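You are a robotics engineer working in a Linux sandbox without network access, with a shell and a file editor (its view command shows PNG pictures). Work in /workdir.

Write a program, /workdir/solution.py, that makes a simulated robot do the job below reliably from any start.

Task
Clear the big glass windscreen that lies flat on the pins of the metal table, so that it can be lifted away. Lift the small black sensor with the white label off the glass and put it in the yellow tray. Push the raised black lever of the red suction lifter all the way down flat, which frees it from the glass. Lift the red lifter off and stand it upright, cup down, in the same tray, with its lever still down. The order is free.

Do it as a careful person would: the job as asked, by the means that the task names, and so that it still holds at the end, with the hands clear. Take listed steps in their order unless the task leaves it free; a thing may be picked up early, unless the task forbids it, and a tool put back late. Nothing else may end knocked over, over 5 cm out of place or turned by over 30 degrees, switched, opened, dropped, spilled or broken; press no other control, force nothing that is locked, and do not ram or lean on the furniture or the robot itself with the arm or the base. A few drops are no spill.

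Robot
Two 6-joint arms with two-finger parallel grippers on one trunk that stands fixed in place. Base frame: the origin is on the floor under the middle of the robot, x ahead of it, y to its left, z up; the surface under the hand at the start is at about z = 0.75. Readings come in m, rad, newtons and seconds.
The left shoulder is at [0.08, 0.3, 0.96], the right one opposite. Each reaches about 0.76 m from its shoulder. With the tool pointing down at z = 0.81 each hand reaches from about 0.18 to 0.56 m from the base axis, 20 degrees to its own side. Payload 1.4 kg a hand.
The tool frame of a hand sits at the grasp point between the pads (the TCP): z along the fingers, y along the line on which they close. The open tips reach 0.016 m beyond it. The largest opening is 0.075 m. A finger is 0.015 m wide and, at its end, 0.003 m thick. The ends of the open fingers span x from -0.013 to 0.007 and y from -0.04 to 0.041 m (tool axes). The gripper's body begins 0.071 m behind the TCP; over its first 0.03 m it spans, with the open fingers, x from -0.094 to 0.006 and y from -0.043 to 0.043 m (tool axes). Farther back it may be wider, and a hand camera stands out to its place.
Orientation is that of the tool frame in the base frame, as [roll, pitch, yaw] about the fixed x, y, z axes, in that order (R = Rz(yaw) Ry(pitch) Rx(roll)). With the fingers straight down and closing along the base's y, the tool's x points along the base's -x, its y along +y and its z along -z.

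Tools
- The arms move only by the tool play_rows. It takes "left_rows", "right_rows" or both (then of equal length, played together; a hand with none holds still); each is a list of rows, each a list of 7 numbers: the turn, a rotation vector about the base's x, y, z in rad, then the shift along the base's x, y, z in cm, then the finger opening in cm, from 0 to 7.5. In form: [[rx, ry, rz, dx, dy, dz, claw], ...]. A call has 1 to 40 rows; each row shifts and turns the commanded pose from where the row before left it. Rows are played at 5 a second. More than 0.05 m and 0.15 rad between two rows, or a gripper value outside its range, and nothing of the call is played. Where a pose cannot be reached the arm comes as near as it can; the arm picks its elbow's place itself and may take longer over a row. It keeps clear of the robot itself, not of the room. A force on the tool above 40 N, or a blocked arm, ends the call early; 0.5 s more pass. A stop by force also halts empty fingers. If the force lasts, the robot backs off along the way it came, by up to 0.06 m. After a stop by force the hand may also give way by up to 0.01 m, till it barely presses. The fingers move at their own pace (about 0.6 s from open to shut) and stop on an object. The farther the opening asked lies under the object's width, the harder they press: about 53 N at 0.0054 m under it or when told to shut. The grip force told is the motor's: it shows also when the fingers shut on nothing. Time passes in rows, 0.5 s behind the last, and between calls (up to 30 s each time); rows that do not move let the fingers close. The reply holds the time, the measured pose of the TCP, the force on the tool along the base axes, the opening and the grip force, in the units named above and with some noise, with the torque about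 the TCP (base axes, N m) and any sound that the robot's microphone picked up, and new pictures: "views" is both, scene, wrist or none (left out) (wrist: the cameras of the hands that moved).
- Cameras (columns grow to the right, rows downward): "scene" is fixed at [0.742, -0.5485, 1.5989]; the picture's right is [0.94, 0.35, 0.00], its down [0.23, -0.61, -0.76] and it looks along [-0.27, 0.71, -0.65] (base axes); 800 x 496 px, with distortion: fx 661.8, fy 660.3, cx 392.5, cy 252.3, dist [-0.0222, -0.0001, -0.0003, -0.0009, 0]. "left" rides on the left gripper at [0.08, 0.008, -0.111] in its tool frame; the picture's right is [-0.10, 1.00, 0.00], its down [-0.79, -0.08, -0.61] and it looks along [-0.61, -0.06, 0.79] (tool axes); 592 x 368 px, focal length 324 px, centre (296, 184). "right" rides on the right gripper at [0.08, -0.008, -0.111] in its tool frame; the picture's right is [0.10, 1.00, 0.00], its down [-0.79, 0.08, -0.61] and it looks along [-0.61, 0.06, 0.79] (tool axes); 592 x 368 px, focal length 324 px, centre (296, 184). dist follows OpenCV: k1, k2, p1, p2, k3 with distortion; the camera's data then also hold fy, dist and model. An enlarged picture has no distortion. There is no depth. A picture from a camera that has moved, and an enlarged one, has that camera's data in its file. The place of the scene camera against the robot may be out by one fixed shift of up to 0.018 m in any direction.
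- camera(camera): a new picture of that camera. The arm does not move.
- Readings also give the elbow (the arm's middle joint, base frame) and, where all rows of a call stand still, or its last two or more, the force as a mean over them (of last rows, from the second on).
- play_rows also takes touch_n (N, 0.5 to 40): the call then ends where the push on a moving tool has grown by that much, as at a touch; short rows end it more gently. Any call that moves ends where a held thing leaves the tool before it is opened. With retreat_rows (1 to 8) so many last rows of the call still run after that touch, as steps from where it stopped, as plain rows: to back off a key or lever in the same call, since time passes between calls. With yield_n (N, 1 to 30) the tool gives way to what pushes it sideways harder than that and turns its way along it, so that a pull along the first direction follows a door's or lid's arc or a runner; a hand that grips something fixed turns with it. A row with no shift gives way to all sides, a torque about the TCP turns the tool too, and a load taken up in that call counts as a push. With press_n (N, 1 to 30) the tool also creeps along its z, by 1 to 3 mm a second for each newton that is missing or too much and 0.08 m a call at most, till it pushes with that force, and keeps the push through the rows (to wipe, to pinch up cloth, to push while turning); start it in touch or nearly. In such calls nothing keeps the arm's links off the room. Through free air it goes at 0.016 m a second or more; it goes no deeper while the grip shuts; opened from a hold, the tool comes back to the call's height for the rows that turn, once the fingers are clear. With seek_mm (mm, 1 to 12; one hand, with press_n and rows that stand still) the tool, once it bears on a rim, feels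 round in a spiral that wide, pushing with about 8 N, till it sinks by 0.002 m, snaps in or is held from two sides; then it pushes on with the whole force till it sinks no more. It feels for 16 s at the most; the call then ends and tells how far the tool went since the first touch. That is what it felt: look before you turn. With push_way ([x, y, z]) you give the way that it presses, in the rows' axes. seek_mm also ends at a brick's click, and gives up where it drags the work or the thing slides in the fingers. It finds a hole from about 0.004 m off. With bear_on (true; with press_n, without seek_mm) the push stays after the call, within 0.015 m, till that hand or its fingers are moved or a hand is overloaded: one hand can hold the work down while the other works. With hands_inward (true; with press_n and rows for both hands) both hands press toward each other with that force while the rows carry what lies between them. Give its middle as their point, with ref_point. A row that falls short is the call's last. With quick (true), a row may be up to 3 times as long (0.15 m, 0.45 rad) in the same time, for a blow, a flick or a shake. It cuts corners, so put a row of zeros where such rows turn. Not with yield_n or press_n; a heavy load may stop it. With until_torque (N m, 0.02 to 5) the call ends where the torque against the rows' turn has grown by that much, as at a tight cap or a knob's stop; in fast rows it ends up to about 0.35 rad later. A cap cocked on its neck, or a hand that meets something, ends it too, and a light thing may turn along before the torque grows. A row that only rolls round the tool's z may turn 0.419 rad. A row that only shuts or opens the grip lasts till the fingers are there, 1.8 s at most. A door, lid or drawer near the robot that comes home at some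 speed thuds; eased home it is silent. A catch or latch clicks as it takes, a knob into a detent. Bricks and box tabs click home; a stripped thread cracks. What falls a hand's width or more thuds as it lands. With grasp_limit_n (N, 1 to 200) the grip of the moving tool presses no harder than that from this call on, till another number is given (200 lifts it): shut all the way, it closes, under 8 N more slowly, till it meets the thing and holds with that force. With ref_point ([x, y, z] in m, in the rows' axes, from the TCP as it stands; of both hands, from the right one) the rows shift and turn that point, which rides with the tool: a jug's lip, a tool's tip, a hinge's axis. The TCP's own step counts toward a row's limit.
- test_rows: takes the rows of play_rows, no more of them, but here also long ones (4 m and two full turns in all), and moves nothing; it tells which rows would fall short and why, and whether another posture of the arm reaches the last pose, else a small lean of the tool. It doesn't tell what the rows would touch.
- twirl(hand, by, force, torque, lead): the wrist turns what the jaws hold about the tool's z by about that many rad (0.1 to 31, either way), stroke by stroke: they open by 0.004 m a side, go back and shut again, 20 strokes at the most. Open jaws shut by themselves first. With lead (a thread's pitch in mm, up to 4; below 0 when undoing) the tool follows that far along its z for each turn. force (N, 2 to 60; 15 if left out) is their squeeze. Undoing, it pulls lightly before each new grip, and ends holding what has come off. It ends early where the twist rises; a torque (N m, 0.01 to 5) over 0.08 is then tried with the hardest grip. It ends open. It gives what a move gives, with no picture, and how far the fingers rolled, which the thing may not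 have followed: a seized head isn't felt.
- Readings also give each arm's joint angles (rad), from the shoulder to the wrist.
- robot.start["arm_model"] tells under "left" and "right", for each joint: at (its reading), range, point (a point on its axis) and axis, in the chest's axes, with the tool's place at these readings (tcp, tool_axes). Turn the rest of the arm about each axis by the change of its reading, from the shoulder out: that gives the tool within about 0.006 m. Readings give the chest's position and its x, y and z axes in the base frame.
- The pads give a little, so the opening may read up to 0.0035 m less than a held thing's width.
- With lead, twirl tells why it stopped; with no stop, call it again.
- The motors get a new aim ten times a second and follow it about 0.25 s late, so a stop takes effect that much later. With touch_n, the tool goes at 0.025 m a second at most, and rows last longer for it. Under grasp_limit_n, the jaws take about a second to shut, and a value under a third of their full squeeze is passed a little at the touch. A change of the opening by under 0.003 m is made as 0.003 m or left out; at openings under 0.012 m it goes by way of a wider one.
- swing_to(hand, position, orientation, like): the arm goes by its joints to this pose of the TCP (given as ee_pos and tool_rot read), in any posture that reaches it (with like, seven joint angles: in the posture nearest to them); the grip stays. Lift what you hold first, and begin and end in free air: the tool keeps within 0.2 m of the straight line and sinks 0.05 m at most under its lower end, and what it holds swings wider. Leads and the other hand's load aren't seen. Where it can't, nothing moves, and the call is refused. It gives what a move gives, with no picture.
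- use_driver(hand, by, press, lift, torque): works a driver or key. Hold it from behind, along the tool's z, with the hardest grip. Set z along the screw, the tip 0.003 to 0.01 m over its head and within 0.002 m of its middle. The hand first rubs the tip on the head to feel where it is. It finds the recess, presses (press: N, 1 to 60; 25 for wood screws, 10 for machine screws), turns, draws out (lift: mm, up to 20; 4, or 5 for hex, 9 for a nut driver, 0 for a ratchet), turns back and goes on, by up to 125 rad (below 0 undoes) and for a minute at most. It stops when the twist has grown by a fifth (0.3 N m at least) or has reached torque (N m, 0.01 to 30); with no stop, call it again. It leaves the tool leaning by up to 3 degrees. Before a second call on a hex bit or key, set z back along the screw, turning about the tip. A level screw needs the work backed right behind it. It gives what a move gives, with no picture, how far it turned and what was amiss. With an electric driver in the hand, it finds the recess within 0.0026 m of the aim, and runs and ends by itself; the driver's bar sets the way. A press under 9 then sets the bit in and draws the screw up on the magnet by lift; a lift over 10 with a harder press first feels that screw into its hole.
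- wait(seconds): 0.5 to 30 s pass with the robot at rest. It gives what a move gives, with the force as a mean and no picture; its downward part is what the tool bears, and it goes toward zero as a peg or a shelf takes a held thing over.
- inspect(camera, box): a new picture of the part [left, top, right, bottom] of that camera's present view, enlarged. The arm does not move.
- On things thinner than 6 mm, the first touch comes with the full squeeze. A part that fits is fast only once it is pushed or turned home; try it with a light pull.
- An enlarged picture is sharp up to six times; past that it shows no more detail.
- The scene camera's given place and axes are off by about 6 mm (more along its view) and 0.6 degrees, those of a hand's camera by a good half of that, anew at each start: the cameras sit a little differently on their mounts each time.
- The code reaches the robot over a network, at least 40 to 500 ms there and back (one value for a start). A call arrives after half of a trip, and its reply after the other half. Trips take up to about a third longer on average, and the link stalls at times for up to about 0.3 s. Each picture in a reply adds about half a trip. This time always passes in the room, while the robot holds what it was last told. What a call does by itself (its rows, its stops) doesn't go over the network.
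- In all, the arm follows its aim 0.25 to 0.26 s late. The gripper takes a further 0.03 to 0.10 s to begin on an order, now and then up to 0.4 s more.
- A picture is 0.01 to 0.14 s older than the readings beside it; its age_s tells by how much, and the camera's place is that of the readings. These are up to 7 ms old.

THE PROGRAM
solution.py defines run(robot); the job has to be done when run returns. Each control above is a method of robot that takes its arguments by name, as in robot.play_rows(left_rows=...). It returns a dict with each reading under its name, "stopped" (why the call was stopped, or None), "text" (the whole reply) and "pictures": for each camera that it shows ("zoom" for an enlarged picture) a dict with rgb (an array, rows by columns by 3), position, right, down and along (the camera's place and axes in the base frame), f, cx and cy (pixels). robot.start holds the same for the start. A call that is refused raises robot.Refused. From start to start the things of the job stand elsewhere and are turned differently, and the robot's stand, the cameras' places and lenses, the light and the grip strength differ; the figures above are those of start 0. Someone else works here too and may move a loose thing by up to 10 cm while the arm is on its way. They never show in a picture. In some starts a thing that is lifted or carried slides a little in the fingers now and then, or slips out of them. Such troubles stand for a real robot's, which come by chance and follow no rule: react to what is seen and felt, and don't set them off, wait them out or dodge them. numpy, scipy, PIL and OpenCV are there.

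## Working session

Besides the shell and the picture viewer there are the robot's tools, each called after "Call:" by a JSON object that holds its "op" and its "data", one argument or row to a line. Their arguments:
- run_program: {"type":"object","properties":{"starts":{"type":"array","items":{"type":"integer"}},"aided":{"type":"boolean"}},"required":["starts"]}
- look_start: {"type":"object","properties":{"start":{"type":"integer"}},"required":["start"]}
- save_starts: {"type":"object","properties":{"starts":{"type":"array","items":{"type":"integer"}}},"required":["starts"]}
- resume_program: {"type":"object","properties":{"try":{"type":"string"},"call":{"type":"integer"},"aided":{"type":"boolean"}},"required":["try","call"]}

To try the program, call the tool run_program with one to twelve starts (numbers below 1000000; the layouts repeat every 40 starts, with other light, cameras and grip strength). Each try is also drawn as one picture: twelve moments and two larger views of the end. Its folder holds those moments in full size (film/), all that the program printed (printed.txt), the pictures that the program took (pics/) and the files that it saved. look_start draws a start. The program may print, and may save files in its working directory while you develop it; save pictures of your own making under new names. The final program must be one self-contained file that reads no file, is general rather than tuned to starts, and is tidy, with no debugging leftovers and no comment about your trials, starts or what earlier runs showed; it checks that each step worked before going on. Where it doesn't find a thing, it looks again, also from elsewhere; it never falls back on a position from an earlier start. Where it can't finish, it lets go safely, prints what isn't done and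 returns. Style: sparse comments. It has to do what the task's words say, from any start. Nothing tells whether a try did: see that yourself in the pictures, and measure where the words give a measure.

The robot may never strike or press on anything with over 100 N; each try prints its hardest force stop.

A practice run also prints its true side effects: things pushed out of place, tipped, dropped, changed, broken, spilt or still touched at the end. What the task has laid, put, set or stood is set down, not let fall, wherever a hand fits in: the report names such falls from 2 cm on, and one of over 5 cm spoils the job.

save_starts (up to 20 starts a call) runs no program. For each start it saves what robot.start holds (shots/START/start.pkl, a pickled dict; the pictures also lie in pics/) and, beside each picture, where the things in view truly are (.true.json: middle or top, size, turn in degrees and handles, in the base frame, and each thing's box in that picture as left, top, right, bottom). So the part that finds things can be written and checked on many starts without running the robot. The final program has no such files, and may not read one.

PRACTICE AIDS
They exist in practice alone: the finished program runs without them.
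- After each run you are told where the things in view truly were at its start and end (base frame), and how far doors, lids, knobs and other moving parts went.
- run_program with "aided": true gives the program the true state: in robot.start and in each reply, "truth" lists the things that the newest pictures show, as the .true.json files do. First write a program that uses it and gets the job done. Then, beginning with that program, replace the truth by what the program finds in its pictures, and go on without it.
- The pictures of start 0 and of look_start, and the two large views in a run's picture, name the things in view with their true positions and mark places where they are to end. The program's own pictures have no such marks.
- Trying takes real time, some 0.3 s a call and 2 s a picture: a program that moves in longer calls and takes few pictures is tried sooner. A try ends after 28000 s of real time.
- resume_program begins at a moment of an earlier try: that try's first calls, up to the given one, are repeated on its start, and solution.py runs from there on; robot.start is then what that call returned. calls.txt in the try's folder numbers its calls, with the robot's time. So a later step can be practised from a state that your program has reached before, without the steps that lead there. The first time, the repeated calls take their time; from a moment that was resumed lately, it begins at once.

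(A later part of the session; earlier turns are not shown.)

```bash
cd /workdir && sed -n 1,520p solution.py
```

```text
"""Clears the windscreen: the sensor and the released suction lifter go into the yellow tray."""
from collections import Counter, namedtuple
from contextlib import suppress

import cv2
import numpy as np
from scipy.ndimage import binary_fill_holes
from scipy.optimize import least_squares
from scipy.sparse.csgraph import dijkstra
from scipy.spatial.transform import Rotation

DEG = np.pi / 180
X, Y, Z = 0, 1, 2


class Setback(Exception):
    """A step did not work out."""


class NoView(Setback):
    """The hand's camera cannot be brought to see a thing."""


# ---------------------------------------------------------------- poses (4 x 4, with any leading axes)

def turn(axis, angle):
    T = np.zeros(np.shape(angle) + (4, 4))
    i, j = (axis + 1) % 3, (axis + 2) % 3
    T[..., axis, axis] = T[..., 3, 3] = 1
    T[..., i, i] = T[..., j, j] = np.cos(angle)
    T[..., j, i] = np.sin(angle)
    T[..., i, j] = -np.sin(angle)
    return T


def shift(x=0.0, y=0.0, z=0.0):
    p = np.stack(np.broadcast_arrays(x, y, z), -1)
    T = np.tile(np.eye(4), p.shape[:-1] + (1, 1))
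    T[..., :3, 3] = p
    return T


def position(T):
    return T[..., :3, 3]


def heading(T):
    return np.arctan2(T[..., 1, 0], T[..., 0, 0])


def tilt(T):
    return np.arccos(np.clip(T[..., 2, 2], -1, 1))


def inverse(T):
    return np.linalg.inv(T)


def apply(T, points):
    return points @ np.swapaxes(T[..., :3, :3], -1, -2) + T[..., None, :3, 3]


def placed(T, point, local=(0, 0, 0)):
    """T's orientation, with its point `local` at `point`."""
    offset = np.asarray(point) - (position(T) + np.einsum('...ij,...j->...i', T[..., :3, :3], local))
    return shift(*np.moveaxis(offset, -1, 0)) @ T


def twist(v):
    """The pose for [rotation vector, shift]."""
    T = shift(*np.moveaxis(v[..., 3:], -1, 0))
    T[..., :3, :3] = Rotation.from_rotvec(v[..., :3]).as_matrix()
    return T


def untwist(T):
    return np.concatenate([Rotation.from_matrix(T[..., :3, :3]).as_rotvec(), position(T)], -1)


def pointing(azimuth, lean, roll=0.0):
    """Fingers leaning from straight down toward `azimuth`."""
    return turn(Z, azimuth) @ turn(Y, np.pi - lean) @ turn(Z, roll)


def raised(T, height):
    return shift(z=height) @ T


def line(A, B, n=12):
    s = np.linspace(0, 1, n)[:, None]
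    turned = A @ twist(s * untwist(inverse(A) @ B) * [1, 1, 1, 0, 0, 0])
    return placed(turned, position(A) + s * (position(B) - position(A)))


def passing(nodes, point):
    """How closely the straight way between any two nodes passes a point."""
    ways, onward = nodes - nodes[:, None], point - nodes[:, None]
    share = np.clip((onward * ways).sum(-1) / ((ways ** 2).sum(-1) + 1e-9), 0, 1)
    return np.linalg.norm(share[..., None] * ways - onward, axis=-1)


def grid(*axes):
    return [a.ravel() for a in np.meshgrid(*axes, indexing='ij')]


# ---------------------------------------------------------------- kinematics

UPPER_ARM, FOREARM, WRIST, STRAIGHTEST = 0.264, 0.25224, 0.0738, 0.16
READ_AT_ZERO = np.array([0, 0, 0, 0.2402, -0.2402, np.pi / 2, 0])
JOINT_AXES = (Z, Y, Y, Y, X, Z)
JOINT_PLACES = (shift(), shift(x=0.02), shift(z=UPPER_ARM), shift(z=FOREARM), shift(z=WRIST), shift())
TOOL = shift(0.0441, 0, 0.1667)
JOINT_LOW = np.array([-2.4, -1.4, 0.06, -1.22, -1.4, -1.87])
JOINT_HIGH = np.array([2.4, 1.95, 2.76, 1.7, 1.4, 1.87])
BENDING = np.array([0, -0.49, 1, -0.51, 0, 0])


def forward(base, q):
    """The frames of the six joints and of the tool."""
    frames = [base]
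    for k, (axis, place) in enumerate(zip(JOINT_AXES, JOINT_PLACES)):
        frames.append(frames[-1] @ place @ turn(axis, q[..., k]))
    return frames[1:] + [frames[-1] @ TOOL]


def backward(base, T):
    """Joint angles for a tool pose. The arm stretches toward a pose just too far; beyond, they are out of range."""
    W = inverse(base) @ T @ inverse(TOOL)
    swing = np.arctan2(W[..., 1, 3], W[..., 0, 3])
    M = turn(Z, -swing) @ W
    pitch = np.arctan2(M[..., 0, 2], M[..., 2, 2]) % (2 * np.pi)
    out, up = M[..., 0, 3] - 0.02 - WRIST * np.sin(pitch), M[..., 2, 3] - WRIST * np.cos(pitch)
    bend = (out ** 2 + up ** 2 - UPPER_ARM ** 2 - FOREARM ** 2) / (2 * UPPER_ARM * FOREARM)
    elbow = np.where(bend > 1.02, -9, np.arccos(np.clip(bend, -1, np.cos(STRAIGHTEST))))
    shoulder = np.arctan2(out, up) - np.arctan2(FOREARM * np.sin(elbow), UPPER_ARM + FOREARM * np.cos(elbow))
    yaw = -np.arcsin(np.clip(M[..., 1, 2], -1, 1))
    roll = np.arctan2(M[..., 1, 0], M[..., 1, 1])
    return np.stack([swing, shoulder, elbow, pitch - shoulder - elbow, yaw, roll], -1)


def leverage(frames, local):
    """Joint torques for one newton that hangs from a point of the tool."""
    point = position(frames[-1] @ shift(*local))
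    return np.stack([-np.cross(F[..., :3, axis], point - position(F))[..., 2]
                     for F, axis in zip(frames, JOINT_AXES)], -1)


def slack(q):
    return np.minimum(q - JOINT_LOW, JOINT_HIGH - q).min(-1)


def bent(q, least):
    """Shortens an arm whose elbow is straighter than that."""
    return q + np.maximum(least - q[..., 2:3], 0) * BENDING


def joint_angles(reply, side):
    q, sign = np.array(reply[side + '_joint angles']), 1 if side == 'right' else -1
    return ((q - READ_AT_ZERO) * [sign, 1, 1, 1, 1, sign, sign])[[0, 1, 3, 4, 5, 6]]


def as_read(q, side):
    sign = 1 if side == 'right' else -1
    return np.insert(q, 2, 0) * [sign, 1, 1, 1, 1, sign, sign] + READ_AT_ZERO


def arm_base(start, side):
    points = np.array(start['arm_model'][side]['point']) + start['chest position']
    return shift(points[0, X], points[0, Y], points[1, Z])


# ---------------------------------------------------------------- the things' shapes (origin: middle of the foot)

TABLE_TOP, TRAY_FLOOR = 0.75, 0.004
TRAY_HALF, TRAY_HEIGHT, TRAY_WALL = np.array([0.1, 0.08]), 0.035, 0.004
SENSOR_HALF, SENSOR_HEIGHT, LABEL_Y, DOT_Y = np.array([0.023, 0.028]), 0.022, 0.0105, -0.013
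CUP_RADIUS, BAR_HEIGHT, BAR_RADIUS, BAR_HALF = 0.059, 0.0858, 0.0107, 0.0565
PIVOT_HEIGHT, LEVER_LENGTH, LEVER_RAISED = 0.0354, 0.072, 52 * DEG
LIFTER_SEAT, GLASS_SLOPE, GLASS_CURVE, GLASS_EDGE, TABLE_EDGE = 0.9568, 0.1, 0.13, -0.09, -0.435


def ring(radius, z, n=32):
    a = np.arange(n) * 2 * np.pi / n
    return np.c_[radius * np.cos(a), radius * np.sin(a), np.full(n, z)]


def corners(middle, half):
    return np.transpose(grid(*[(-1, 1)] * 3)) * half + middle


LIFTER_RED = [np.vstack([ring(0.058, 0.0035), ring(0.0546, 0.013), ring(0.0346, 0.0198), ring(0.012, 0.026)]),
              np.vstack([ring(BAR_RADIUS, y, 20) for y in (-BAR_HALF, BAR_HALF)])[:, [0, 2, 1]] + [0, 0, BAR_HEIGHT],
              *(corners([0, y, 0.05], [0.0079, 0.0055, 0.036]) for y in (-0.0488, 0.0488))]
LEVER = corners([-LEVER_LENGTH / 2, 0, 0], [LEVER_LENGTH / 2, 0.013, 0.003])
BODIES = dict(lifter=[*LIFTER_RED, np.vstack([ring(CUP_RADIUS + 0.002, z) for z in (0, 0.005)]),
                      LEVER * [1.15, 1.2, 2.5] + [0.007, 0, PIVOT_HEIGHT]],
              sensor=[corners([0, 0, SENSOR_HEIGHT / 2], [*SENSOR_HALF, SENSOR_HEIGHT / 2])])
TRAY_YELLOW = [np.vstack([ring(0.009, 0, 16) + c
                          for c in corners([0, 0, TRAY_HEIGHT / 2], [*TRAY_HALF - 0.009, TRAY_HEIGHT / 2])])]


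def glass_height(y):
    """Along the glass, from where the lifter first stood."""
    y = np.maximum(y, -GLASS_SLOPE / GLASS_CURVE / 2)
    return LIFTER_SEAT - GLASS_SLOPE * y - GLASS_CURVE * y ** 2


def sensor_face(x, y):
    """Brightness of the sensor's top: a white label with two words of print, a blue dot, black round them."""
    def patch(middle, half):
        return np.clip(0.5 + np.minimum(half[X] - np.abs(x - middle), half[Y] - np.abs(y - LABEL_Y)) / 0.001, 0, 1)

    dot = np.clip(0.5 + (0.007 - np.hypot(x, y - DOT_Y)) / 0.001, 0, 1)
    words = patch(-0.0075, (0.007, 0.0038)) + patch(0.0087, (0.0057, 0.0038))
    return patch(0, (0.0174, 0.0112)) - 0.4 * words + 0.32 * dot


# ---------------------------------------------------------------- pictures

CLIPPED = 243

# quality: how well a pose explains the picture; extent: whether enough of the thing shows to rule out other poses
Fit = namedtuple('Fit', 'quality extent pose left jacobian', defaults=[-1, 1, None, None, None])


def blur(image, sigma):
    return cv2.GaussianBlur(image.astype(np.float32), (0, 0), sigma)


def given_pose(picture):
    T = shift(*picture['position'])
    T[:3, :3] = Rotation.from_matrix(np.array([picture['right'], picture['down'], picture['along']]).T).as_matrix()
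    return T


class View:
    """A picture, and its camera's pose as a function of the filter's state. Points are in camera axes."""

    def __init__(self, picture, pose, free=True):
        self.rgb, self.pose, self.f = np.asarray(picture['rgb']), pose, float(picture['f'])
        self.free = np.broadcast_to(free, self.rgb.shape[:2])
        self.K = np.diag([self.f, picture.get('fy', self.f), 1])
        self.K[:2, 2] = picture['cx'] - 0.5, picture['cy'] - 0.5
        self.dist = np.array(picture.get('dist', np.zeros(5)), float)

    def flat(self, points):
        return self.f * points[..., :2] / np.maximum(points[..., 2:], 0.01)

    def unbent(self, pixels):
        return self.f * cv2.undistortPoints(pixels.reshape(-1, 1, 2).astype(float), self.K, self.dist).reshape(-1, 2)

    def pixels(self, points):
        x, y = np.moveaxis(np.clip(self.flat(points) / self.f, -1.5, 1.5), -1, 0)
        k1, k2, p1, p2, k3 = self.dist
        r = x * x + y * y
        gain = 1 + r * (k1 + r * (k2 + r * k3)) + 2 * (p1 * y + p2 * x)
        return np.stack([x * gain + p2 * r, y * gain + p1 * r], -1) * np.diag(self.K)[:2] + self.K[:2, 2]

    def sample(self, image, points):
        return cv2.remap(image, self.pixels(points).astype(np.float32), None, cv2.INTER_LINEAR)

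    def cover(self, parts, T):
        image = np.zeros(self.rgb.shape[:2], np.uint8)
        for part in parts:
            cv2.fillConvexPoly(image, cv2.convexHull(self.pixels(apply(T, part)).round().astype(np.int32)), 1)
        return image > 0


def edge_points(mask):
    fine = cv2.resize(blur(mask, 0.7), None, fx=3, fy=3) > 0.5
    contours = [c[:, 0] for c in cv2.findContours(fine.astype(np.uint8), cv2.RETR_LIST, cv2.CHAIN_APPROX_NONE)[0]]
    points = np.vstack([c for c in contours if len(c) > 60] + [np.zeros((0, 2))]) / 3 - 1 / 3
    return points[((points > 1) & (points < np.array(mask.shape[::-1]) - 2)).all(1)]


def outside(view, parts, T, points):
    """How far picture points lie outside the outline of convex parts."""
    distances = []
    for part in parts:
        flat = view.flat(apply(T, part))
        hull = flat[cv2.convexHull(flat.astype(np.float32), returnPoints=False).ravel()]
        normals = (np.roll(hull, -1, 0) - hull)[:, ::-1] * [1, -1]
        normals /= np.linalg.norm(normals, axis=1, keepdims=True) + 1e-12
        distances.append((points @ normals.T - (hull * normals).sum(1)).max(1))
    return np.min(distances, 0)


def fit_pose(residual, T, prior, scales):
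    """Refines the pose T in camera axes. Returns it with the residuals and their Jacobian there."""
    for scale in scales:
        result = least_squares(lambda v: np.r_[residual(T @ twist(v), scale), prior(T @ twist(v))], np.zeros(6),
                               x_scale=[0.03] * 3 + [0.002] * 3, max_nfev=15, xtol=1e-4, ftol=1e-4,
                               jac=lambda v: slopes(lambda P: np.r_[residual(P, scale), prior(P)], T, v))
        T = T @ twist(result.x)
    return T, residual(T, scales[-1]), slopes(lambda P: residual(P, scales[-1]), T, np.zeros(6))


def slopes(function, T, v):
    steps = np.diag([2e-3] * 3 + [1e-4] * 3)
    here = function(T @ twist(v))
    return np.stack([(function(P) - here) / step for P, step in zip(T @ twist(v + steps), np.diag(steps))], 1)


class Coloured:
    """A thing known by the outline of its coloured parts."""
    cell, yaws, two_way, lookalikes, grazing_error = 0.004, np.arange(0, 180, 10) * DEG, True, [np.eye(4)], 0

    def evidence(self, view):
        may_hide = (view.rgb.max(2) < 70) | LIFTER.mask(view)
        return np.where(self.mask(view), 1, np.where(may_hide, 0, -0.6)).astype(np.float32)

    def match(self, plans, x, y):
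        return sum(cv2.filter2D(plan, -1, kernel.astype(np.float32) / np.abs(kernel).sum())
                   for plan, kernel in zip(plans, self.kernels(x, y))) / len(plans)

    def fit(self, view, T, prior):
        near = view.cover(self.parts, T)
        _, labels = cv2.connectedComponents(self.mask(view, near).astype(np.uint8))
        mask = self.whole(np.isin(labels, labels[near & (labels > 0)]))
        points = edge_points(mask)
        columns, rows = points.round().astype(int).T
        points = points[blur(view.free, 2)[rows, columns] > 0.95]
        length = len(points) / 3
        if length < 40:
            return Fit()
        points = view.unbent(points[::1 + len(points) // 300])
        grain = max(1.0, 0.0006 * view.f / T[2, 3])

        def residual(P, scale):
            d = outside(view, self.parts, P, points) / (scale * grain)
            return np.sign(d) * np.sqrt(np.log1p(d * d)) * np.sqrt(40 / len(d))

        T, left, jacobian = fit_pose(residual, T, prior, (25, 8, 3, 1))
        d = outside(view, self.parts, T, points) / grain
        covered = view.cover(self.parts, T) & view.free
        filled = mask[covered].sum() / max(1, (covered & (self.evidence(view) != 0)).sum())
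        outline = np.mean(np.abs(d) < 1.5) * length / (self.girth * view.f / T[2, 3])
        quality = min(filled / 0.7, 1) * (1 - 2 * np.mean(d > 3)) * min(1, 2 * np.mean(np.abs(d) < 1.5))
        return Fit(quality, min(outline / 0.6, 1), T, left, jacobian)


class Lifter(Coloured):
    name, parts, girth, layers, radius = 'lifter', LIFTER_RED, 0.55, (0.012, BAR_HEIGHT), 0.085
    marks = np.vstack([ring(0.055, 0.01, 10), [(0, y, BAR_HEIGHT) for y in (-BAR_HALF, -0.02, 0.02, BAR_HALF)]])

    def mask(self, view, near=None):
        r, g, b = np.moveaxis(blur(view.rgb, 0.7), -1, 0)
        excess = r - np.maximum(g, b)
        core = (excess > 0.42 * r) & (r > 50) | (r > CLIPPED) & (excess > np.maximum(45, 0.7 * (g - b)))
        if near is None or not (core & near).any():
            return core
        if np.median(r[core & near]) > CLIPPED:
            return (r > 200) & (r - b > 0.3 * np.median((r - b)[core & near])) & (g - b < 90)
        return (excess > 0.5 * np.median(excess[core & near])) & (excess > 0.3 * r)

    def whole(self, mask):
        return mask

    def kernels(self, x, y):
        r, along = np.hypot(x, y), np.abs(y) < BAR_HALF
        return [(r < 0.055) - 1.0 * ((r > 0.066) & (r < 0.084)),
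                along * ((np.abs(x) < 0.01) - 0.4 * ((np.abs(x) > 0.016) & (np.abs(x) < 0.032)))]


class Tray(Coloured):
    name, parts, girth, layers, radius = 'tray', TRAY_YELLOW, 0.65, (0.008, TRAY_HEIGHT), 0.16
    lookalikes = [np.eye(4), turn(Z, np.pi / 2)]
    marks = np.array([(x, y, TRAY_HEIGHT) for x in (-0.1, -0.03, 0.03, 0.1) for y in (-0.08, 0, 0.08)
                      if y or abs(x) == 0.1])

    def mask(self, view, near=None):
        r, g, b = np.moveaxis(blur(view.rgb, 0.7), -1, 0)
        core = (b < 0.5 * g) & (g > 0.55 * r) & (g < 0.98 * r) & (r > 40) | (np.minimum(r, g) > CLIPPED) & (b < 0.7 * g)
        if near is None or not (core & near).any():
            return core
        if np.median(r[core & near]) > CLIPPED:
            return (r > 200) & (g > 0.7 * r) & (g - b > 0.35 * np.median((g - b)[core & near]))
        return core & (b < min(0.5, np.median((b / np.maximum(g, 1))[core & near]) + 0.25) * g)

    def whole(self, mask):
        return binary_fill_holes(mask)

    def kernels(self, x, y):
        beyond = np.maximum(np.abs(x) - TRAY_HALF[0], np.abs(y) - TRAY_HALF[1])
        return [(beyond < 0) - 0.3 * ((beyond > 0.02) & (beyond < 0.04))] * 2


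class Sensor:
    """Known by the pattern on its top."""
    name, layers, radius = 'sensor', (SENSOR_HEIGHT,), 0.036
    cell, yaws, two_way, grazing_error = 0.002, np.arange(0, 360, 12) * DEG, False, 0.006
    marks, lookalikes = ring(0.027, SENSOR_HEIGHT, 8), [np.eye(4), shift(y=2 * LABEL_Y) @ turn(Z, np.pi)]

    def evidence(self, view):
        return blur(view.rgb[..., 2], 0.6)

    def match(self, plans, x, y):
        face = blur(sensor_face(x, y), 0.7)
        top = ((np.abs(x) < SENSOR_HALF[0]) & (np.abs(y) < SENSOR_HALF[1])).astype(np.float32)
        top /= top.sum()
        face = top * (face - (top * face).sum()) / np.sqrt((top * face ** 2).sum() - (top * face).sum() ** 2)
        spread = cv2.filter2D(plans[0] ** 2, -1, top) - cv2.filter2D(plans[0], -1, top) ** 2
        return cv2.filter2D(plans[0], -1, face) / np.sqrt(np.maximum(spread, 0) + 50)

    def fit(self, view, T, prior):
        x, y = np.meshgrid(np.arange(-27, 28) * 0.001, np.arange(-32, 33) * 0.001)
        points, pixel = np.dstack([x, y, np.full_like(x, SENSOR_HEIGHT)]), 1000 * T[2, 3] / view.f
        face, top = blur(sensor_face(x, y), 0.7 * pixel), (np.abs(x) < 0.0205) & (np.abs(y) < 0.0255)
        image, free = blur(view.rgb.mean(2), max(0.5, 0.4 / pixel)), blur(view.free, 2)
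        weight = 10 / np.sqrt(top.sum()) * min(3, 2 / pixel)

        def detail(values, sigma):
            """Without the slow changes that glare makes, and scaled to unit variance."""
            fine, coarse = (blur(values * shown, s) / (blur(shown, s) + 1e-6) for s in (sigma, sigma + 6))
            values = (fine - coarse)[shown].astype(float)
            return (values - values.mean()) / (values.std() + 1e-3)

        def residual(P, sigma):
            return weight * (detail(view.sample(image, apply(P, points)), sigma) - expected)

        for sigma in (3, 1.2):
            shown = top & (view.sample(free, apply(T, points)) > 0.95)
            if shown.sum() < 0.5 * top.sum():
                return Fit()
            expected = detail(face, sigma)
            T, left, jacobian = fit_pose(residual, T, prior, [sigma])
        likeness = 1 - np.mean((left / weight) ** 2) / 2
        rgb, from_dot = view.sample(view.rgb, apply(T, points)).astype(float), np.hypot(x, y - DOT_Y)
        blueness = rgb @ [-0.5, -0.5, 1] / (np.percentile(rgb[..., 2], 90) + 1)
        dot = blueness[from_dot < 0.005].mean() - blueness[(from_dot > 0.009) & (from_dot < 0.011)].mean()
        return Fit(min((likeness - 0.75) / 0.22, dot / 0.08), min(1, 1.2 * shown.sum() / top.sum()), T, left, jacobian)


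LIFTER, TRAY, SENSOR = Lifter(), Tray(), Sensor()


def search(thing, view, camera, ground, count=3):
    """The likeliest places (x, y, yaw) of a thing; ground(x, y) is its support's height, or nan where it can't be."""
    x, y = np.meshgrid(np.arange(0.05, 1.05, thing.cell), np.arange(-0.9, 0.7, thing.cell))
    z = ground(x, y)
    rows, columns = np.isfinite(z).any(1), np.isfinite(z).any(0)
    x, y, z = (a[rows][:, columns] for a in (x, y, z))
    evidence, possible = thing.evidence(view), np.isfinite(z)
    z = np.where(possible, z, np.nanmean(z))
    layers = [apply(inverse(camera), np.dstack([x, y, z + height])) for height in thing.layers]
    plans = [view.sample(evidence, layer) for layer in layers]
    shown = blur(view.sample(view.free.astype(np.float32), layers[0]), thing.radius / thing.cell / 3)
    n = int(thing.radius / thing.cell)
    u, v = np.meshgrid(*[np.arange(-n, n + 1) * thing.cell] * 2)
    scores = np.array([thing.match(plans, u * np.cos(a) + v * np.sin(a), v * np.cos(a) - u * np.sin(a))
                       for a in thing.yaws])
    best, places = np.where(possible, scores.max(0) * np.sqrt(shown), -1), []
    while len(places) < count and best.max() > (0.8 * places[0][0] if places else 0.1):
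        i = np.unravel_index(best.argmax(), best.shape)
        places.append((best[i], x[i], y[i], thing.yaws[scores[:, i[0], i[1]].argmax()]))
        best[np.hypot(x - x[i], y - y[i]) < thing.radius / 2] = -1
    return [place[1:] for place in places]


def lever_angle(view, T, believed):
    """The angle at which the lever explains the dark patch on the red lifter at T clearly better than as believed."""
    red = view.cover(LIFTER_RED, T)
    darkness = np.where(LIFTER.mask(view, red), -1, 1) * (red & view.free)
    angles = np.r_[believed, np.linspace(0, LEVER_RAISED, 9)]
    scores = [darkness[view.cover([LEVER], T @ shift(z=PIVOT_HEIGHT) @ turn(Y, a))].sum() for a in angles]
    scores[0] += 0.25 * LEVER_LENGTH * 0.026 * (view.f / T[Z, 3]) ** 2
    return angles[np.argmax(scores)]


def fingertips(rgb, side):
    """The pixels of the two open fingertips, from the best match of their outline."""
    outline = np.array([[-33, 38], [-17, 18], [-3.2, 0.6], [0, 0], [2.8, 0.8], [6.6, 18], [4.5, 48]])
    light = np.log(blur(rgb.mean(2), 0.8) + 12)
    gx, gy = cv2.Sobel(light, -1, 1, 0) / 8, cv2.Sobel(light, -1, 0, 1) / 8
    roll, tips = turn(Z, -0.1 if side == 'left' else 0.1)[:2, :2], []
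    for mirror, column in ((1, 175), (-1, 347)):
        points, score = (outline * [mirror, 1]) @ roll.T, 0
            length = np.linalg.norm(b - a)
            across = np.tanh(mirror * (gx * (b - a)[1] - gy * (b - a)[0]) / length / 0.1).astype(np.float32)
            for u, v in np.linspace(a, b, 20):
                window = cv2.getRectSubPix(across, (70, 70), (column + 34.5 + u, 149.5 + v))
                score = score + np.clip(length, 7, 20) * window
        score = cv2.resize(score, None, fx=5, fy=5, interpolation=cv2.INTER_CUBIC)
        v, u = np.unravel_index(score.argmax(), score.shape)
        tips.append([column + (u - 2) / 5, 115 + (v - 2) / 5])
    return np.array(tips)


# ---------------------------------------------------------------- what is known of the robot and the things

SIDES = ('left', 'right')
HAND_WEIGHT, HAND_MIDDLE = 11.0, (-0.044, 0, -0.105)
FLEX = np.array([0, 0, 0, 0.014, 0.024, 0])
UNSEEN = np.array([0.5 * DEG, 0.5 * DEG, 0.4, 0.06, 0.06, 0.001])
ASKEW, ADRIFT = 7 * DEG, np.array([0.3, 0.3, 0.4, 0.06, 0.06, 0.03])


def merit(fit):
    return fit.quality * fit.extent


class Belief:
    """A Kalman filter over the errors of the arms and cameras and the poses of the things."""

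    def __init__(self, start):
        arm = np.r_[np.array([1, 1.2, 1.6, 4.5, 2.2, 2.6]) * DEG, [0.03] * 3, [0.45 * DEG] * 3, [0.0035] * 3]
        spreads = dict(left=arm, right=arm, scene=np.r_[[0.6 * DEG] * 3, [0.014] * 3],
                       station=UNSEEN, lifter=UNSEEN, sensor=UNSEEN, tray=UNSEEN)
        ends = np.cumsum([len(s) for s in spreads.values()])
        self.part = {name: slice(end - len(s), end) for (name, s), end in zip(spreads.items(), ends)}
        self.x = np.zeros(ends[-1])
        self.P = np.diag(np.concatenate(list(spreads.values())) ** 2)
        self.anchor, self.base, self.mount, self.last_view = {}, {}, {}, {}
        for side in SIDES:
            q = self.last_view[side] = joint_angles(start, side)
            self.base[side] = arm_base(start, side)
            read = forward(self.base[side], q)[-1]
            self.mount[side] = inverse(read) @ given_pose(start['pictures'][side])
            self.absorb(lambda x: (position(self.frames(side, q, x=x)[-1]) - position(read)) / 0.005)
```

Call:
{"op": "run_program", "data": {
  "starts": [201,202,203,204,205,206,208,209,210,211,212,213]
}}

```text
start 201: the program ran to its end; ended at 273 s after 117 calls; force stops 0; side effects: none; picture: runs/039_start201/film.png
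truly, at the start (base frame, m): rain sensor middle [0.616, -0.092, 0.983], turned 46.0 degrees; kit tray top [0.427, 0.05, 0.754], turned 15.0 degrees; red lifter lever middle [0.604, 0.106, 1.014], turned to 51.9 degrees (shut 0.0, open 52.0); suction lifter middle [0.62, 0.106, 1.005], turned -90.0 degrees; near stop roller middle [0.494, -0.19, 0.901], turned to 0.0 degrees (shut 0.0, open 360.0); far stop roller middle [0.494, -0.56, 0.901], turned to 0.0 degrees (shut 0.0, open 360.0); kit tray middle [0.427, 0.05, 0.767], turned 15.0 degrees
truly, at the end (base frame, m): rain sensor middle [0.38, 0.008, 0.765], turned -147.0 degrees; kit tray top [0.429, 0.05, 0.754], turned 14.0 degrees; red lifter lever middle [0.432, 0.056, 0.791], turned to -0.0 degrees (shut 0.0, open 52.0); suction lifter middle [0.457, 0.066, 0.802], turned -67.0 degrees; far stop roller middle [0.494, -0.56, 0.901], turned to 0.0 degrees (shut 0.0, open 360.0)
truly, parts that move: red lifter lever turns from 0 (shut) to 52 (open) degrees: 51.9 at the start, -0 to 51.9 on the way, -0 at the end; near stop roller turns from 0 (shut) to 360 (open) degrees: 0 at the start, 0 to 0 on the way, 0 at the end; far stop roller turns from 0 (shut) to 360 (open) degrees: 0 at the start, 0 to 0 on the way, 0 at the end
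Done.

start 202: the program ran to its end; ended at 359 s after 134 calls; force stops 0; side effects: none; picture: runs/039_start202/film.png
truly, at the start (base frame, m): rain sensor middle [0.689, -0.125, 0.982], turned 113.0 degrees; kit tray top [0.306, 0.012, 0.754], turned -8.0 degrees; red lifter lever middle [0.554, 0.056, 1.014], turned to 51.9 degrees (shut 0.0, open 52.0); suction lifter middle [0.57, 0.056, 1.005], turned -90.0 degrees; near stop roller middle [0.444, -0.24, 0.901], turned to 0.0 degrees (shut 0.0, open 360.0); kit tray middle [0.306, 0.012, 0.767], turned -8.0 degrees; far stop roller middle [0.444, -0.61, 0.901], turned to 0.0 degrees (shut 0.0, open 360.0)
truly, at the end (base frame, m): rain sensor middle [0.24, -0.013, 0.765], turned -164.0 degrees; kit tray top [0.307, 0.012, 0.754], turned -8.0 degrees; red lifter lever middle [0.308, 0.003, 0.791], turned to -0.0 degrees (shut 0.0, open 52.0); suction lifter middle [0.334, 0.01, 0.802], turned -74.0 degrees; far stop roller middle [0.444, -0.61, 0.901], turned to 0.0 degrees (shut 0.0, open 360.0); near stop roller middle [0.444, -0.24, 0.901], turned to 0.0 degrees (shut 0.0, open 360.0)
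truly, parts that move: red lifter lever turns from 0 (shut) to 52 (open) degrees: 51.9 at the start, -0 to 51.9 on the way, -0 at the end; near stop roller turns from 0 (shut) to 360 (open) degrees: 0 at the start, 0 to 0 on the way, 0 at the end; far stop roller turns from 0 (shut) to 360 (open) degrees: 0 at the start, 0 to 0 on the way, 0 at the end
Done.

start 203: the program ran to its end; ended at 224 s after 104 calls; force stops 0; side effects: none; picture: runs/039_start203/film.png
truly, at the start (base frame, m): rain sensor middle [0.498, -0.595, 0.984], turned 113.0 degrees; kit tray top [0.338, -0.165, 0.754], turned 37.0 degrees; red lifter lever middle [0.573, -0.352, 1.014], turned to 51.9 degrees (shut 0.0, open 52.0); suction lifter middle [0.584, -0.364, 1.005], turned -135.0 degrees; near stop roller middle [0.286, -0.484, 0.901], turned to 0.0 degrees (shut 0.0, open 360.0); far stop roller middle [0.024, -0.745, 0.901], turned to 0.0 degrees (shut 0.0, open 360.0)
truly, at the end (base frame, m): rain sensor middle [0.303, -0.225, 0.765], turned -137.0 degrees; kit tray top [0.339, -0.166, 0.754], turned 37.0 degrees; red lifter lever middle [0.346, -0.139, 0.791], turned to -0.0 degrees (shut 0.0, open 52.0); suction lifter middle [0.368, -0.155, 0.802], turned -126.0 degrees; near stop roller middle [0.286, -0.484, 0.901], turned to 0.0 degrees (shut 0.0, open 360.0); far stop roller middle [0.024, -0.745, 0.901], turned to 0.0 degrees (shut 0.0, open 360.0); black-edged windscreen middle [0.554, -0.899, 0.937], turned 135.0 degrees
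truly, parts that move: red lifter lever turns from 0 (shut) to 52 (open) degrees: 51.9 at the start, 0 to 51.9 on the way, -0 at the end; near stop roller turns from 0 (shut) to 360 (open) degrees: 0 at the start, 0 to 0 on the way, 0 at the end; far stop roller turns from 0 (shut) to 360 (open) degrees: 0 at the start, 0 to 0 on the way, 0 at the end; glass feeler slides from 0 (shut) to 25 (open) mm: 10.8 at the start, 10.8 to 10.8 on the way, 10.8 at the end
Done.

start 204: the program ran to its end; ended at 314 s after 125 calls; force stops 0; side effects: none; picture: runs/039_start204/film.png
truly, at the start (base frame, m): rain sensor middle [0.413, -0.598, 0.984], turned -34.0 degrees; kit tray top [0.395, -0.04, 0.754], turned -51.0 degrees; red lifter lever middle [0.503, -0.352, 1.014], turned to 51.9 degrees (shut 0.0, open 52.0); suction lifter middle [0.513, -0.364, 1.005], turned -135.0 degrees; near stop roller middle [0.215, -0.484, 0.901], turned to 0.0 degrees (shut 0.0, open 360.0); kit tray middle [0.395, -0.04, 0.767], turned -51.0 degrees
truly, at the end (base frame, m): rain sensor middle [0.46, -0.071, 0.765], turned -39.0 degrees; kit tray top [0.396, -0.04, 0.754], turned -51.0 degrees; red lifter lever middle [0.359, -0.003, 0.791], turned to -0.0 degrees (shut 0.0, open 52.0); suction lifter middle [0.379, -0.022, 0.802], turned -133.0 degrees; near stop roller middle [0.215, -0.484, 0.901], turned to 0.0 degrees (shut 0.0, open 360.0); black-edged windscreen middle [0.483, -0.899, 0.937], turned 135.0 degrees; far stop roller middle [-0.047, -0.745, 0.901], turned to 0.0 degrees (shut 0.0, open 360.0)
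truly, parts that move: red lifter lever turns from 0 (shut) to 52 (open) degrees: 51.9 at the start, -0 to 51.9 on the way, -0 at the end; near stop roller turns from 0 (shut) to 360 (open) degrees: 0 at the start, 0 to 0 on the way, 0 at the end; far stop roller turns from 0 (shut) to 360 (open) degrees: 0 at the start, 0 to 0 on the way, 0 at the end; glass feeler slides from 0 (shut) to 25 (open) mm: 10.8 at the start, 10.8 to 10.8 on the way, 10.8 at the end
Done.

start 205: the program ran to its end; ended at 379 s after 159 calls; force stops 0; side effects: none; picture: runs/039_start205/film.png
truly, at the start (base frame, m): rain sensor middle [0.674, -0.148, 0.983], turned 49.0 degrees; kit tray top [0.429, 0.039, 0.754], turned 49.0 degrees; red lifter lever middle [0.604, 0.056, 1.014], turned to 51.9 degrees (shut 0.0, open 52.0); suction lifter middle [0.62, 0.056, 1.005], turned -90.0 degrees; near stop roller middle [0.494, -0.24, 0.901], turned to 0.0 degrees (shut 0.0, open 360.0); kit tray middle [0.429, 0.039, 0.767], turned 49.0 degrees; glass feeler middle [0.74, 0.37, 0.88], slid to 0.0108 (shut 0.0, open 0.025)
truly, at the end (base frame, m): rain sensor middle [0.444, 0.11, 0.765], turned 74.0 degrees; kit tray top [0.43, 0.039, 0.754], turned 49.0 degrees; red lifter lever middle [0.407, 0.035, 0.791], turned to -0.0 degrees (shut 0.0, open 52.0); suction lifter middle [0.426, 0.016, 0.802], turned -136.0 degrees; far stop roller middle [0.494, -0.61, 0.901], turned to 0.0 degrees (shut 0.0, open 360.0)
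truly, parts that move: red lifter lever turns from 0 (shut) to 52 (open) degrees: 51.9 at the start, 0 to 51.9 on the way, -0 at the end; near stop roller turns from 0 (shut) to 360 (open) degrees: 0 at the start, 0 to 0 on the way, 0 at the end; glass feeler slides from 0 (shut) to 25 (open) mm: 10.8 at the start, 10.8 to 10.8 on the way, 10.8 at the end; far stop roller turns from 0 (shut) to 360 (open) degrees: 0 at the start, 0 to 0 on the way, 0 at the end
Done.

start 206: the program ran to its end; ended at 371 s after 157 calls; force stops 0; side effects: none; picture: runs/039_start206/film.png
truly, at the start (base frame, m): rain sensor middle [0.711, -0.119, 0.984], turned 31.0 degrees; kit tray top [0.296, 0.306, 0.754], turned 21.0 degrees; red lifter lever middle [0.604, 0.106, 1.014], turned to 51.9 degrees (shut 0.0, open 52.0); suction lifter middle [0.62, 0.106, 1.005], turned -90.0 degrees; kit tray middle [0.296, 0.306, 0.767], turned 21.0 degrees; near stop roller middle [0.494, -0.19, 0.901], turned to 0.0 degrees (shut 0.0, open 360.0)
truly, at the end (base frame, m): rain sensor middle [0.342, 0.37, 0.765], turned 41.0 degrees; kit tray top [0.304, 0.313, 0.754], turned 20.0 degrees; red lifter lever middle [0.275, 0.273, 0.791], turned to -0.0 degrees (shut 0.0, open 52.0); suction lifter middle [0.282, 0.299, 0.802], turned -14.0 degrees
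truly, parts that move: red lifter lever turns from 0 (shut) to 52 (open) degrees: 51.9 at the start, -0 to 51.9 on the way, -0 at the end; near stop roller turns from 0 (shut) to 360 (open) degrees: 0 at the start, 0 to 0 on the way, 0 at the end; glass feeler slides from 0 (shut) to 25 (open) mm: 10.8 at the start, 10.8 to 10.8 on the way, 10.8 at the end; far stop roller turns from 0 (shut) to 360 (open) degrees: 0 at the start, 0 to 0 on the way, 0 at the end
Done.

start 208: the program ran to its end; ended at 304 s after 134 calls; force stops 0; side effects: none; picture: runs/039_start208/film.png
truly, at the start (base frame, m): rain sensor middle [0.637, -0.07, 0.981], turned 150.0 degrees; kit tray top [0.393, 0.033, 0.754], turned 79.0 degrees; red lifter lever middle [0.654, 0.106, 1.014], turned to 51.9 degrees (shut 0.0, open 52.0); suction lifter middle [0.67, 0.106, 1.005], turned -90.0 degrees; near stop roller middle [0.544, -0.19, 0.901], turned to 0.0 degrees (shut 0.0, open 360.0); kit tray middle [0.393, 0.033, 0.767], turned 79.0 degrees; glass feeler middle [0.79, 0.42, 0.88], slid to 0.0108 (shut 0.0, open 0.025)
truly, at the end (base frame, m): rain sensor middle [0.379, 0.101, 0.765], turned 80.0 degrees; kit tray top [0.396, 0.033, 0.754], turned 80.0 degrees; red lifter lever middle [0.378, 0.006, 0.791], turned to -0.0 degrees (shut 0.0, open 52.0); suction lifter middle [0.404, -0.001, 0.802], turned -105.0 degrees; far stop roller middle [0.544, -0.56, 0.901], turned to 0.0 degrees (shut 0.0, open 360.0)
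truly, parts that move: red lifter lever turns from 0 (shut) to 52 (open) degrees: 51.9 at the start, -0 to 51.9 on the way, -0 at the end; near stop roller turns from 0 (shut) to 360 (open) degrees: 0 at the start, 0 to 0 on the way, 0 at the end; glass feeler slides from 0 (shut) to 25 (open) mm: 10.8 at the start, 10.8 to 10.8 on the way, 10.8 at the end; far stop roller turns from 0 (shut) to 360 (open) degrees: 0 at the start, 0 to 0 on the way, 0 at the end
Setback: the left arm had to stop (stopped in row 8 (left hand): the held thing left the tool; the commanded pose is now the measured one).
Done.

start 209: the program ran to its end; ended at 270 s after 126 calls; force stops 0; side effects: none; picture: runs/039_start209/film.png
truly, at the start (base frame, m): rain sensor middle [0.673, -0.112, 0.983], turned -76.0 degrees; kit tray top [0.347, -0.077, 0.754], turned -76.0 degrees; red lifter lever middle [0.604, 0.106, 1.014], turned to 51.9 degrees (shut 0.0, open 52.0); suction lifter middle [0.62, 0.106, 1.005], turned -90.0 degrees; near stop roller middle [0.494, -0.19, 0.901], turned to 0.0 degrees (shut 0.0, open 360.0); kit tray middle [0.347, -0.077, 0.767], turned -76.0 degrees; far stop roller middle [0.494, -0.56, 0.901], turned to 0.0 degrees (shut 0.0, open 360.0)
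truly, at the end (base frame, m): rain sensor middle [0.309, -0.02, 0.765], turned -51.0 degrees; kit tray top [0.347, -0.076, 0.754], turned -76.0 degrees; red lifter lever middle [0.345, -0.086, 0.791], turned to -0.0 degrees (shut 0.0, open 52.0); suction lifter middle [0.361, -0.107, 0.802], turned -142.0 degrees; far stop roller middle [0.494, -0.56, 0.901], turned to 0.0 degrees (shut 0.0, open 360.0)
truly, parts that move: red lifter lever turns from 0 (shut) to 52 (open) degrees: 51.9 at the start, 0 to 51.9 on the way, -0 at the end; near stop roller turns from 0 (shut) to 360 (open) degrees: 0 at the start, 0 to 0 on the way, 0 at the end; far stop roller turns from 0 (shut) to 360 (open) degrees: 0 at the start, 0 to 0 on the way, 0 at the end; glass feeler slides from 0 (shut) to 25 (open) mm: 10.8 at the start, 10.8 to 10.8 on the way, 10.8 at the end
Done.

start 210: the program ran to its end; ended at 373 s after 161 calls; force stops 0; side effects: none; picture: runs/039_start210/film.png
truly, at the start (base frame, m): rain sensor middle [0.775, -0.146, 0.983], turned 123.0 degrees; kit tray top [0.349, -0.053, 0.754], turned -87.0 degrees; red lifter lever middle [0.654, 0.056, 1.014], turned to 51.9 degrees (shut 0.0, open 52.0); suction lifter middle [0.67, 0.056, 1.005], turned -90.0 degrees; near stop roller middle [0.544, -0.24, 0.901], turned to 0.0 degrees (shut 0.0, open 360.0); kit tray middle [0.349, -0.053, 0.767], turned -87.0 degrees; far stop roller middle [0.544, -0.61, 0.901], turned to 0.0 degrees (shut 0.0, open 360.0); glass feeler middle [0.79, 0.37, 0.88], slid to 0.0108 (shut 0.0, open 0.025)
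truly, at the end (base frame, m): rain sensor middle [0.316, 0.009, 0.765], turned 122.0 degrees; kit tray top [0.351, -0.052, 0.754], turned -87.0 degrees; red lifter lever middle [0.332, -0.08, 0.791], turned to -0.0 degrees (shut 0.0, open 52.0); suction lifter middle [0.359, -0.079, 0.802], turned -88.0 degrees; far stop roller middle [0.544, -0.61, 0.901], turned to 0.0 degrees (shut 0.0, open 360.0)
truly, parts that move: red lifter lever turns from 0 (shut) to 52 (open) degrees: 51.9 at the start, -0 to 51.9 on the way, -0 at the end; near stop roller turns from 0 (shut) to 360 (open) degrees: 0 at the start, 0 to 0 on the way, 0 at the end; far stop roller turns from 0 (shut) to 360 (open) degrees: 0 at the start, 0 to 0 on the way, 0 at the end; glass feeler slides from 0 (shut) to 25 (open) mm: 10.8 at the start, 10.8 to 10.8 on the way, 10.8 at the end
Done.

start 211: the program ran to its end; ended at 259 s after 125 calls; force stops 0; side effects: none; picture: runs/039_start211/film.png
truly, at the start (base frame, m): rain sensor middle [0.636, -0.149, 0.985], turned 173.0 degrees; kit tray top [0.364, 0.184, 0.754], turned 158.0 degrees; red lifter lever middle [0.604, 0.106, 1.014], turned to 51.9 degrees (shut 0.0, open 52.0); suction lifter middle [0.62, 0.106, 1.005], turned -90.0 degrees; near stop roller middle [0.494, -0.19, 0.901], turned to 0.0 degrees (shut 0.0, open 360.0); kit tray middle [0.364, 0.184, 0.767], turned 158.0 degrees; far stop roller middle [0.494, -0.56, 0.901], turned to 0.0 degrees (shut 0.0, open 360.0); glass feeler middle [0.74, 0.42, 0.88], slid to 0.0108 (shut 0.0, open 0.025)
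truly, at the end (base frame, m): rain sensor middle [0.293, 0.167, 0.765], turned -85.0 degrees; kit tray top [0.362, 0.184, 0.754], turned 158.0 degrees; red lifter lever middle [0.374, 0.167, 0.791], turned to -0.0 degrees (shut 0.0, open 52.0); suction lifter middle [0.394, 0.185, 0.802], turned -48.0 degrees; far stop roller middle [0.494, -0.56, 0.901], turned to 0.0 degrees (shut 0.0, open 360.0)
truly, parts that move: red lifter lever turns from 0 (shut) to 52 (open) degrees: 51.9 at the start, -0 to 51.9 on the way, -0 at the end; near stop roller turns from 0 (shut) to 360 (open) degrees: 0 at the start, 0 to 0 on the way, 0 at the end; far stop roller turns from 0 (shut) to 360 (open) degrees: 0 at the start, 0 to 0 on the way, 0 at the end; glass feeler slides from 0 (shut) to 25 (open) mm: 10.8 at the start, 10.8 to 10.8 on the way, 10.8 at the end
Done.

start 212: the program ran to its end; ended at 337 s after 149 calls; force stops 0; side effects: none; picture: runs/039_start212/film.png
truly, at the start (base frame, m): rain sensor middle [0.698, -0.09, 0.982], turned 139.0 degrees; kit tray top [0.439, -0.052, 0.754], turned 59.0 degrees; red lifter lever middle [0.654, 0.106, 1.014], turned to 51.9 degrees (shut 0.0, open 52.0); suction lifter middle [0.67, 0.106, 1.005], turned -90.0 degrees; near stop roller middle [0.544, -0.19, 0.901], turned to 0.0 degrees (shut 0.0, open 360.0); kit tray middle [0.439, -0.052, 0.767], turned 59.0 degrees; far stop roller middle [0.544, -0.56, 0.901], turned to 0.0 degrees (shut 0.0, open 360.0)
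truly, at the end (base frame, m): rain sensor middle [0.432, -0.115, 0.765], turned -109.0 degrees; kit tray top [0.44, -0.052, 0.754], turned 58.0 degrees; red lifter lever middle [0.442, -0.026, 0.791], turned to -0.0 degrees (shut 0.0, open 52.0); suction lifter middle [0.468, -0.033, 0.802], turned -105.0 degrees; far stop roller middle [0.544, -0.56, 0.901], turned to 0.0 degrees (shut 0.0, open 360.0)
truly, parts that move: red lifter lever turns from 0 (shut) to 52 (open) degrees: 51.9 at the start, -0 to 51.9 on the way, -0 at the end; near stop roller turns from 0 (shut) to 360 (open) degrees: 0 at the start, 0 to 0 on the way, 0 at the end; far stop roller turns from 0 (shut) to 360 (open) degrees: 0 at the start, 0 to 0 on the way, 0 at the end; glass feeler slides from 0 (shut) to 25 (open) mm: 10.8 at the start, 10.8 to 10.8 on the way, 10.8 at the end
Done.

start 213: the program ran to its end; ended at 331 s after 148 calls; force stops 0; side effects: none; picture: runs/039_start213/film.png
truly, at the start (base frame, m): rain sensor middle [0.737, 0.063, 0.979], turned -111.0 degrees; kit tray top [0.403, 0.262, 0.754], turned -7.0 degrees; red lifter lever middle [0.604, 0.206, 1.014], turned to 51.9 degrees (shut 0.0, open 52.0); suction lifter middle [0.62, 0.206, 1.005], turned -90.0 degrees; kit tray middle [0.403, 0.262, 0.767], turned -7.0 degrees; far stop roller middle [0.494, -0.46, 0.901], turned to 0.0 degrees (shut 0.0, open 360.0); near stop roller middle [0.494, -0.09, 0.901], turned to 0.0 degrees (shut 0.0, open 360.0)
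truly, at the end (base frame, m): rain sensor middle [0.344, 0.235, 0.765], turned -96.0 degrees; kit tray top [0.404, 0.263, 0.754], turned -6.0 degrees; red lifter lever middle [0.425, 0.247, 0.791], turned to -0.0 degrees (shut 0.0, open 52.0); suction lifter middle [0.436, 0.272, 0.802], turned -24.0 degrees; far stop roller middle [0.494, -0.46, 0.901], turned to 0.0 degrees (shut 0.0, open 360.0)
truly, parts that move: red lifter lever turns from 0 (shut) to 52 (open) degrees: 51.9 at the start, 0 to 51.9 on the way, -0 at the end; far stop roller turns from 0 (shut) to 360 (open) degrees: 0 at the start, 0 to 0 on the way, 0 at the end; near stop roller turns from 0 (shut) to 360 (open) degrees: 0 at the start, 0 to 0 on the way, 0 at the end; glass feeler slides from 0 (shut) to 25 (open) mm: 10.8 at the start, 10.8 to 10.8 on the way, 10.8 at the end
Done.
```

View /workdir/runs/039_start208/film.png

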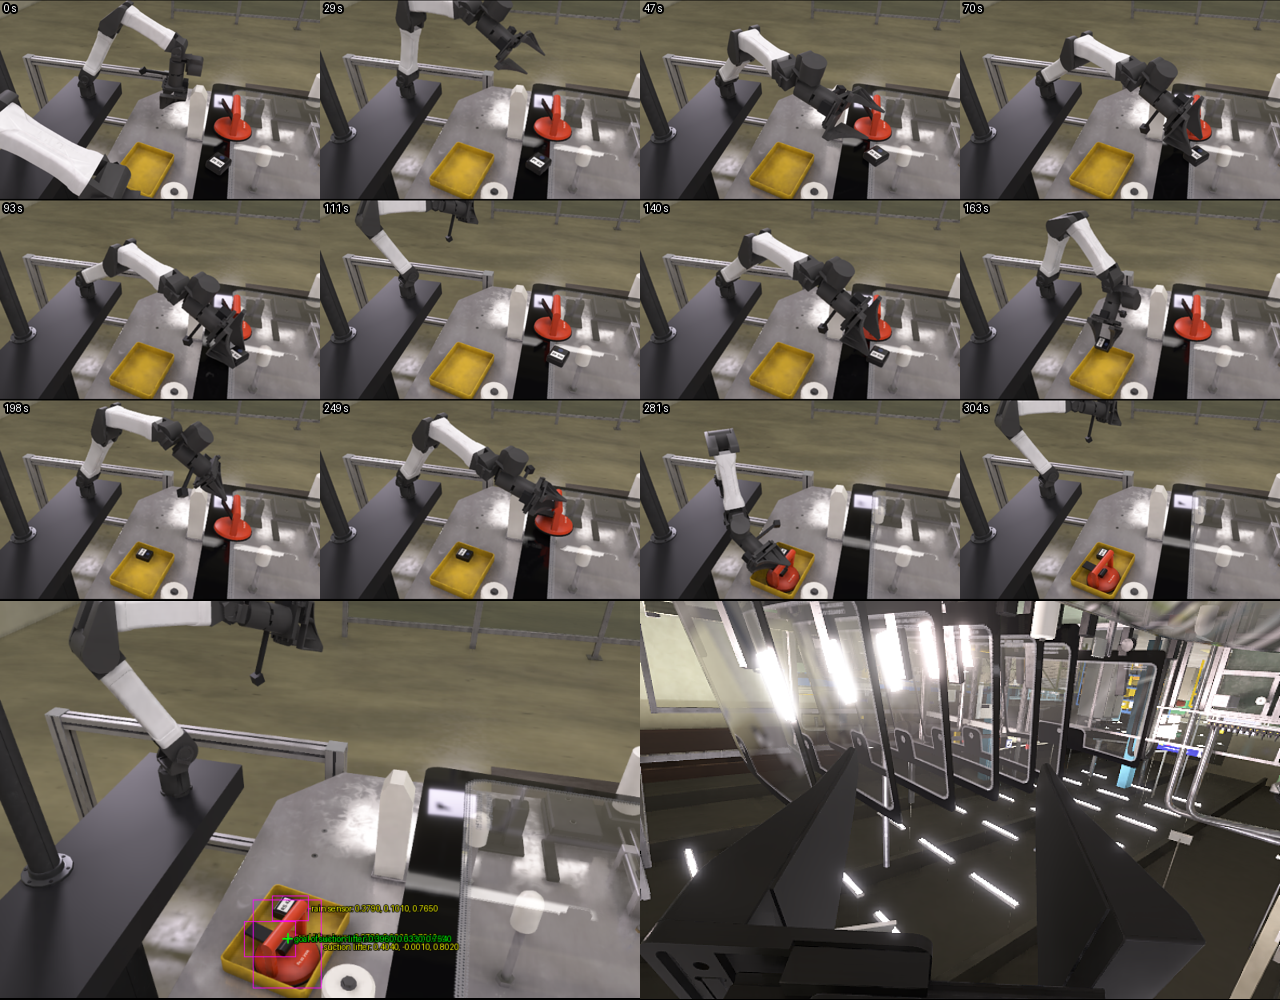

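```bash
cd /workdir && cat runs/039_start208/printed.txt; cut -c1-220 runs/039_start208/calls.txt | sed -n 1,140p
```

```text
Setback: the left arm had to stop (stopped in row 8 (left hand): the held thing left the tool; the commanded pose is now the measured one).
Done.
1 9.0 s play_rows
2 9.9 s swing_to
3 17.4 s play_rows
4 18.2 s swing_to
5 29.0 s play_rows
6 29.1 s camera
7 36.0 s play_rows
8 36.1 s camera
9 44.5 s play_rows
10 44.7 s camera
11 46.9 s camera
12 54.9 s play_rows
13 59.9 s play_rows
14 60.0 s camera
15 68.1 s play_rows
16 68.2 s camera
17 70.0 s camera
18 80.8 s play_rows
19 80.9 s camera
20 88.2 s play_rows
21 89.6 s play_rows
22 92.0 s play_rows
23 93.4 s play_rows
24 95.0 s play_rows
25 97.3 s play_rows
26 98.1 s swing_to
27 104.5 s play_rows
28 110.7 s play_rows
29 110.8 s camera
30 122.9 s play_rows
31 129.3 s play_rows
32 129.4 s camera
33 132.4 s play_rows
34 140.3 s play_rows
35 140.4 s camera
36 142.3 s camera
37 143.9 s play_rows
38 146.4 s play_rows
39 148.0 s play_rows
40 150.2 s play_rows
41 157.6 s play_rows
42 163.2 s play_rows
43 163.3 s camera
44 165.1 s play_rows
45 166.5 s play_rows
46 168.9 s play_rows
47 170.7 s play_rows
48 172.5 s play_rows
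49 174.1 s play_rows
50 176.9 s play_rows
51 180.3 s play_rows
52 180.4 s camera
53 187.4 s play_rows
54 193.8 s play_rows
55 194.0 s camera
56 196.0 s play_rows
57 198.1 s play_rows
58 198.2 s camera
59 199.8 s play_rows
60 201.2 s play_rows
61 203.8 s play_rows
62 206.0 s play_rows
63 208.2 s play_rows
64 210.4 s play_rows
65 212.4 s play_rows
66 214.7 s play_rows
67 223.4 s play_rows
68 223.5 s camera
69 225.9 s play_rows
70 228.4 s play_rows
71 228.5 s camera
72 230.1 s play_rows
73 231.5 s play_rows
74 232.9 s play_rows
75 234.3 s play_rows
76 235.7 s play_rows
77 238.7 s play_rows
78 240.5 s play_rows
79 241.3 s swing_to
80 242.2 s swing_to
81 243.0 s swing_to
82 244.2 s wait
83 245.0 s swing_to
84 245.8 s swing_to
85 246.7 s swing_to
86 247.9 s wait
87 248.7 s swing_to
88 249.7 s swing_to
89 250.5 s swing_to
90 251.7 s wait
91 252.5 s swing_to
92 253.4 s swing_to
93 254.6 s wait
94 255.9 s swing_to
95 256.8 s swing_to
96 257.6 s swing_to
97 258.5 s swing_to
98 259.4 s swing_to
99 260.3 s swing_to
100 261.2 s swing_to
101 262.1 s swing_to
102 263.0 s swing_to
103 263.8 s swing_to
104 264.7 s swing_to
105 265.9 s wait
106 266.0 s camera
107 266.4 s camera
108 267.4 s swing_to
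109 268.2 s swing_to
110 269.4 s wait
111 270.2 s swing_to
112 271.0 s swing_to
113 272.2 s wait
114 273.0 s swing_to
115 273.9 s swing_to
116 274.7 s swing_to
117 275.5 s swing_to
118 276.3 s swing_to
119 277.5 s wait
120 278.4 s swing_to
121 279.2 s swing_to
122 280.0 s swing_to
123 281.2 s wait
124 282.1 s swing_to
125 282.9 s swing_to
126 284.1 s wait
127 285.5 s play_rows
128 287.1 s play_rows
129 289.7 s play_rows
130 293.0 s play_rows
131 293.1 s camera
132 298.6 s play_rows
133 303.8 s play_rows
134 303.9 s camera
```

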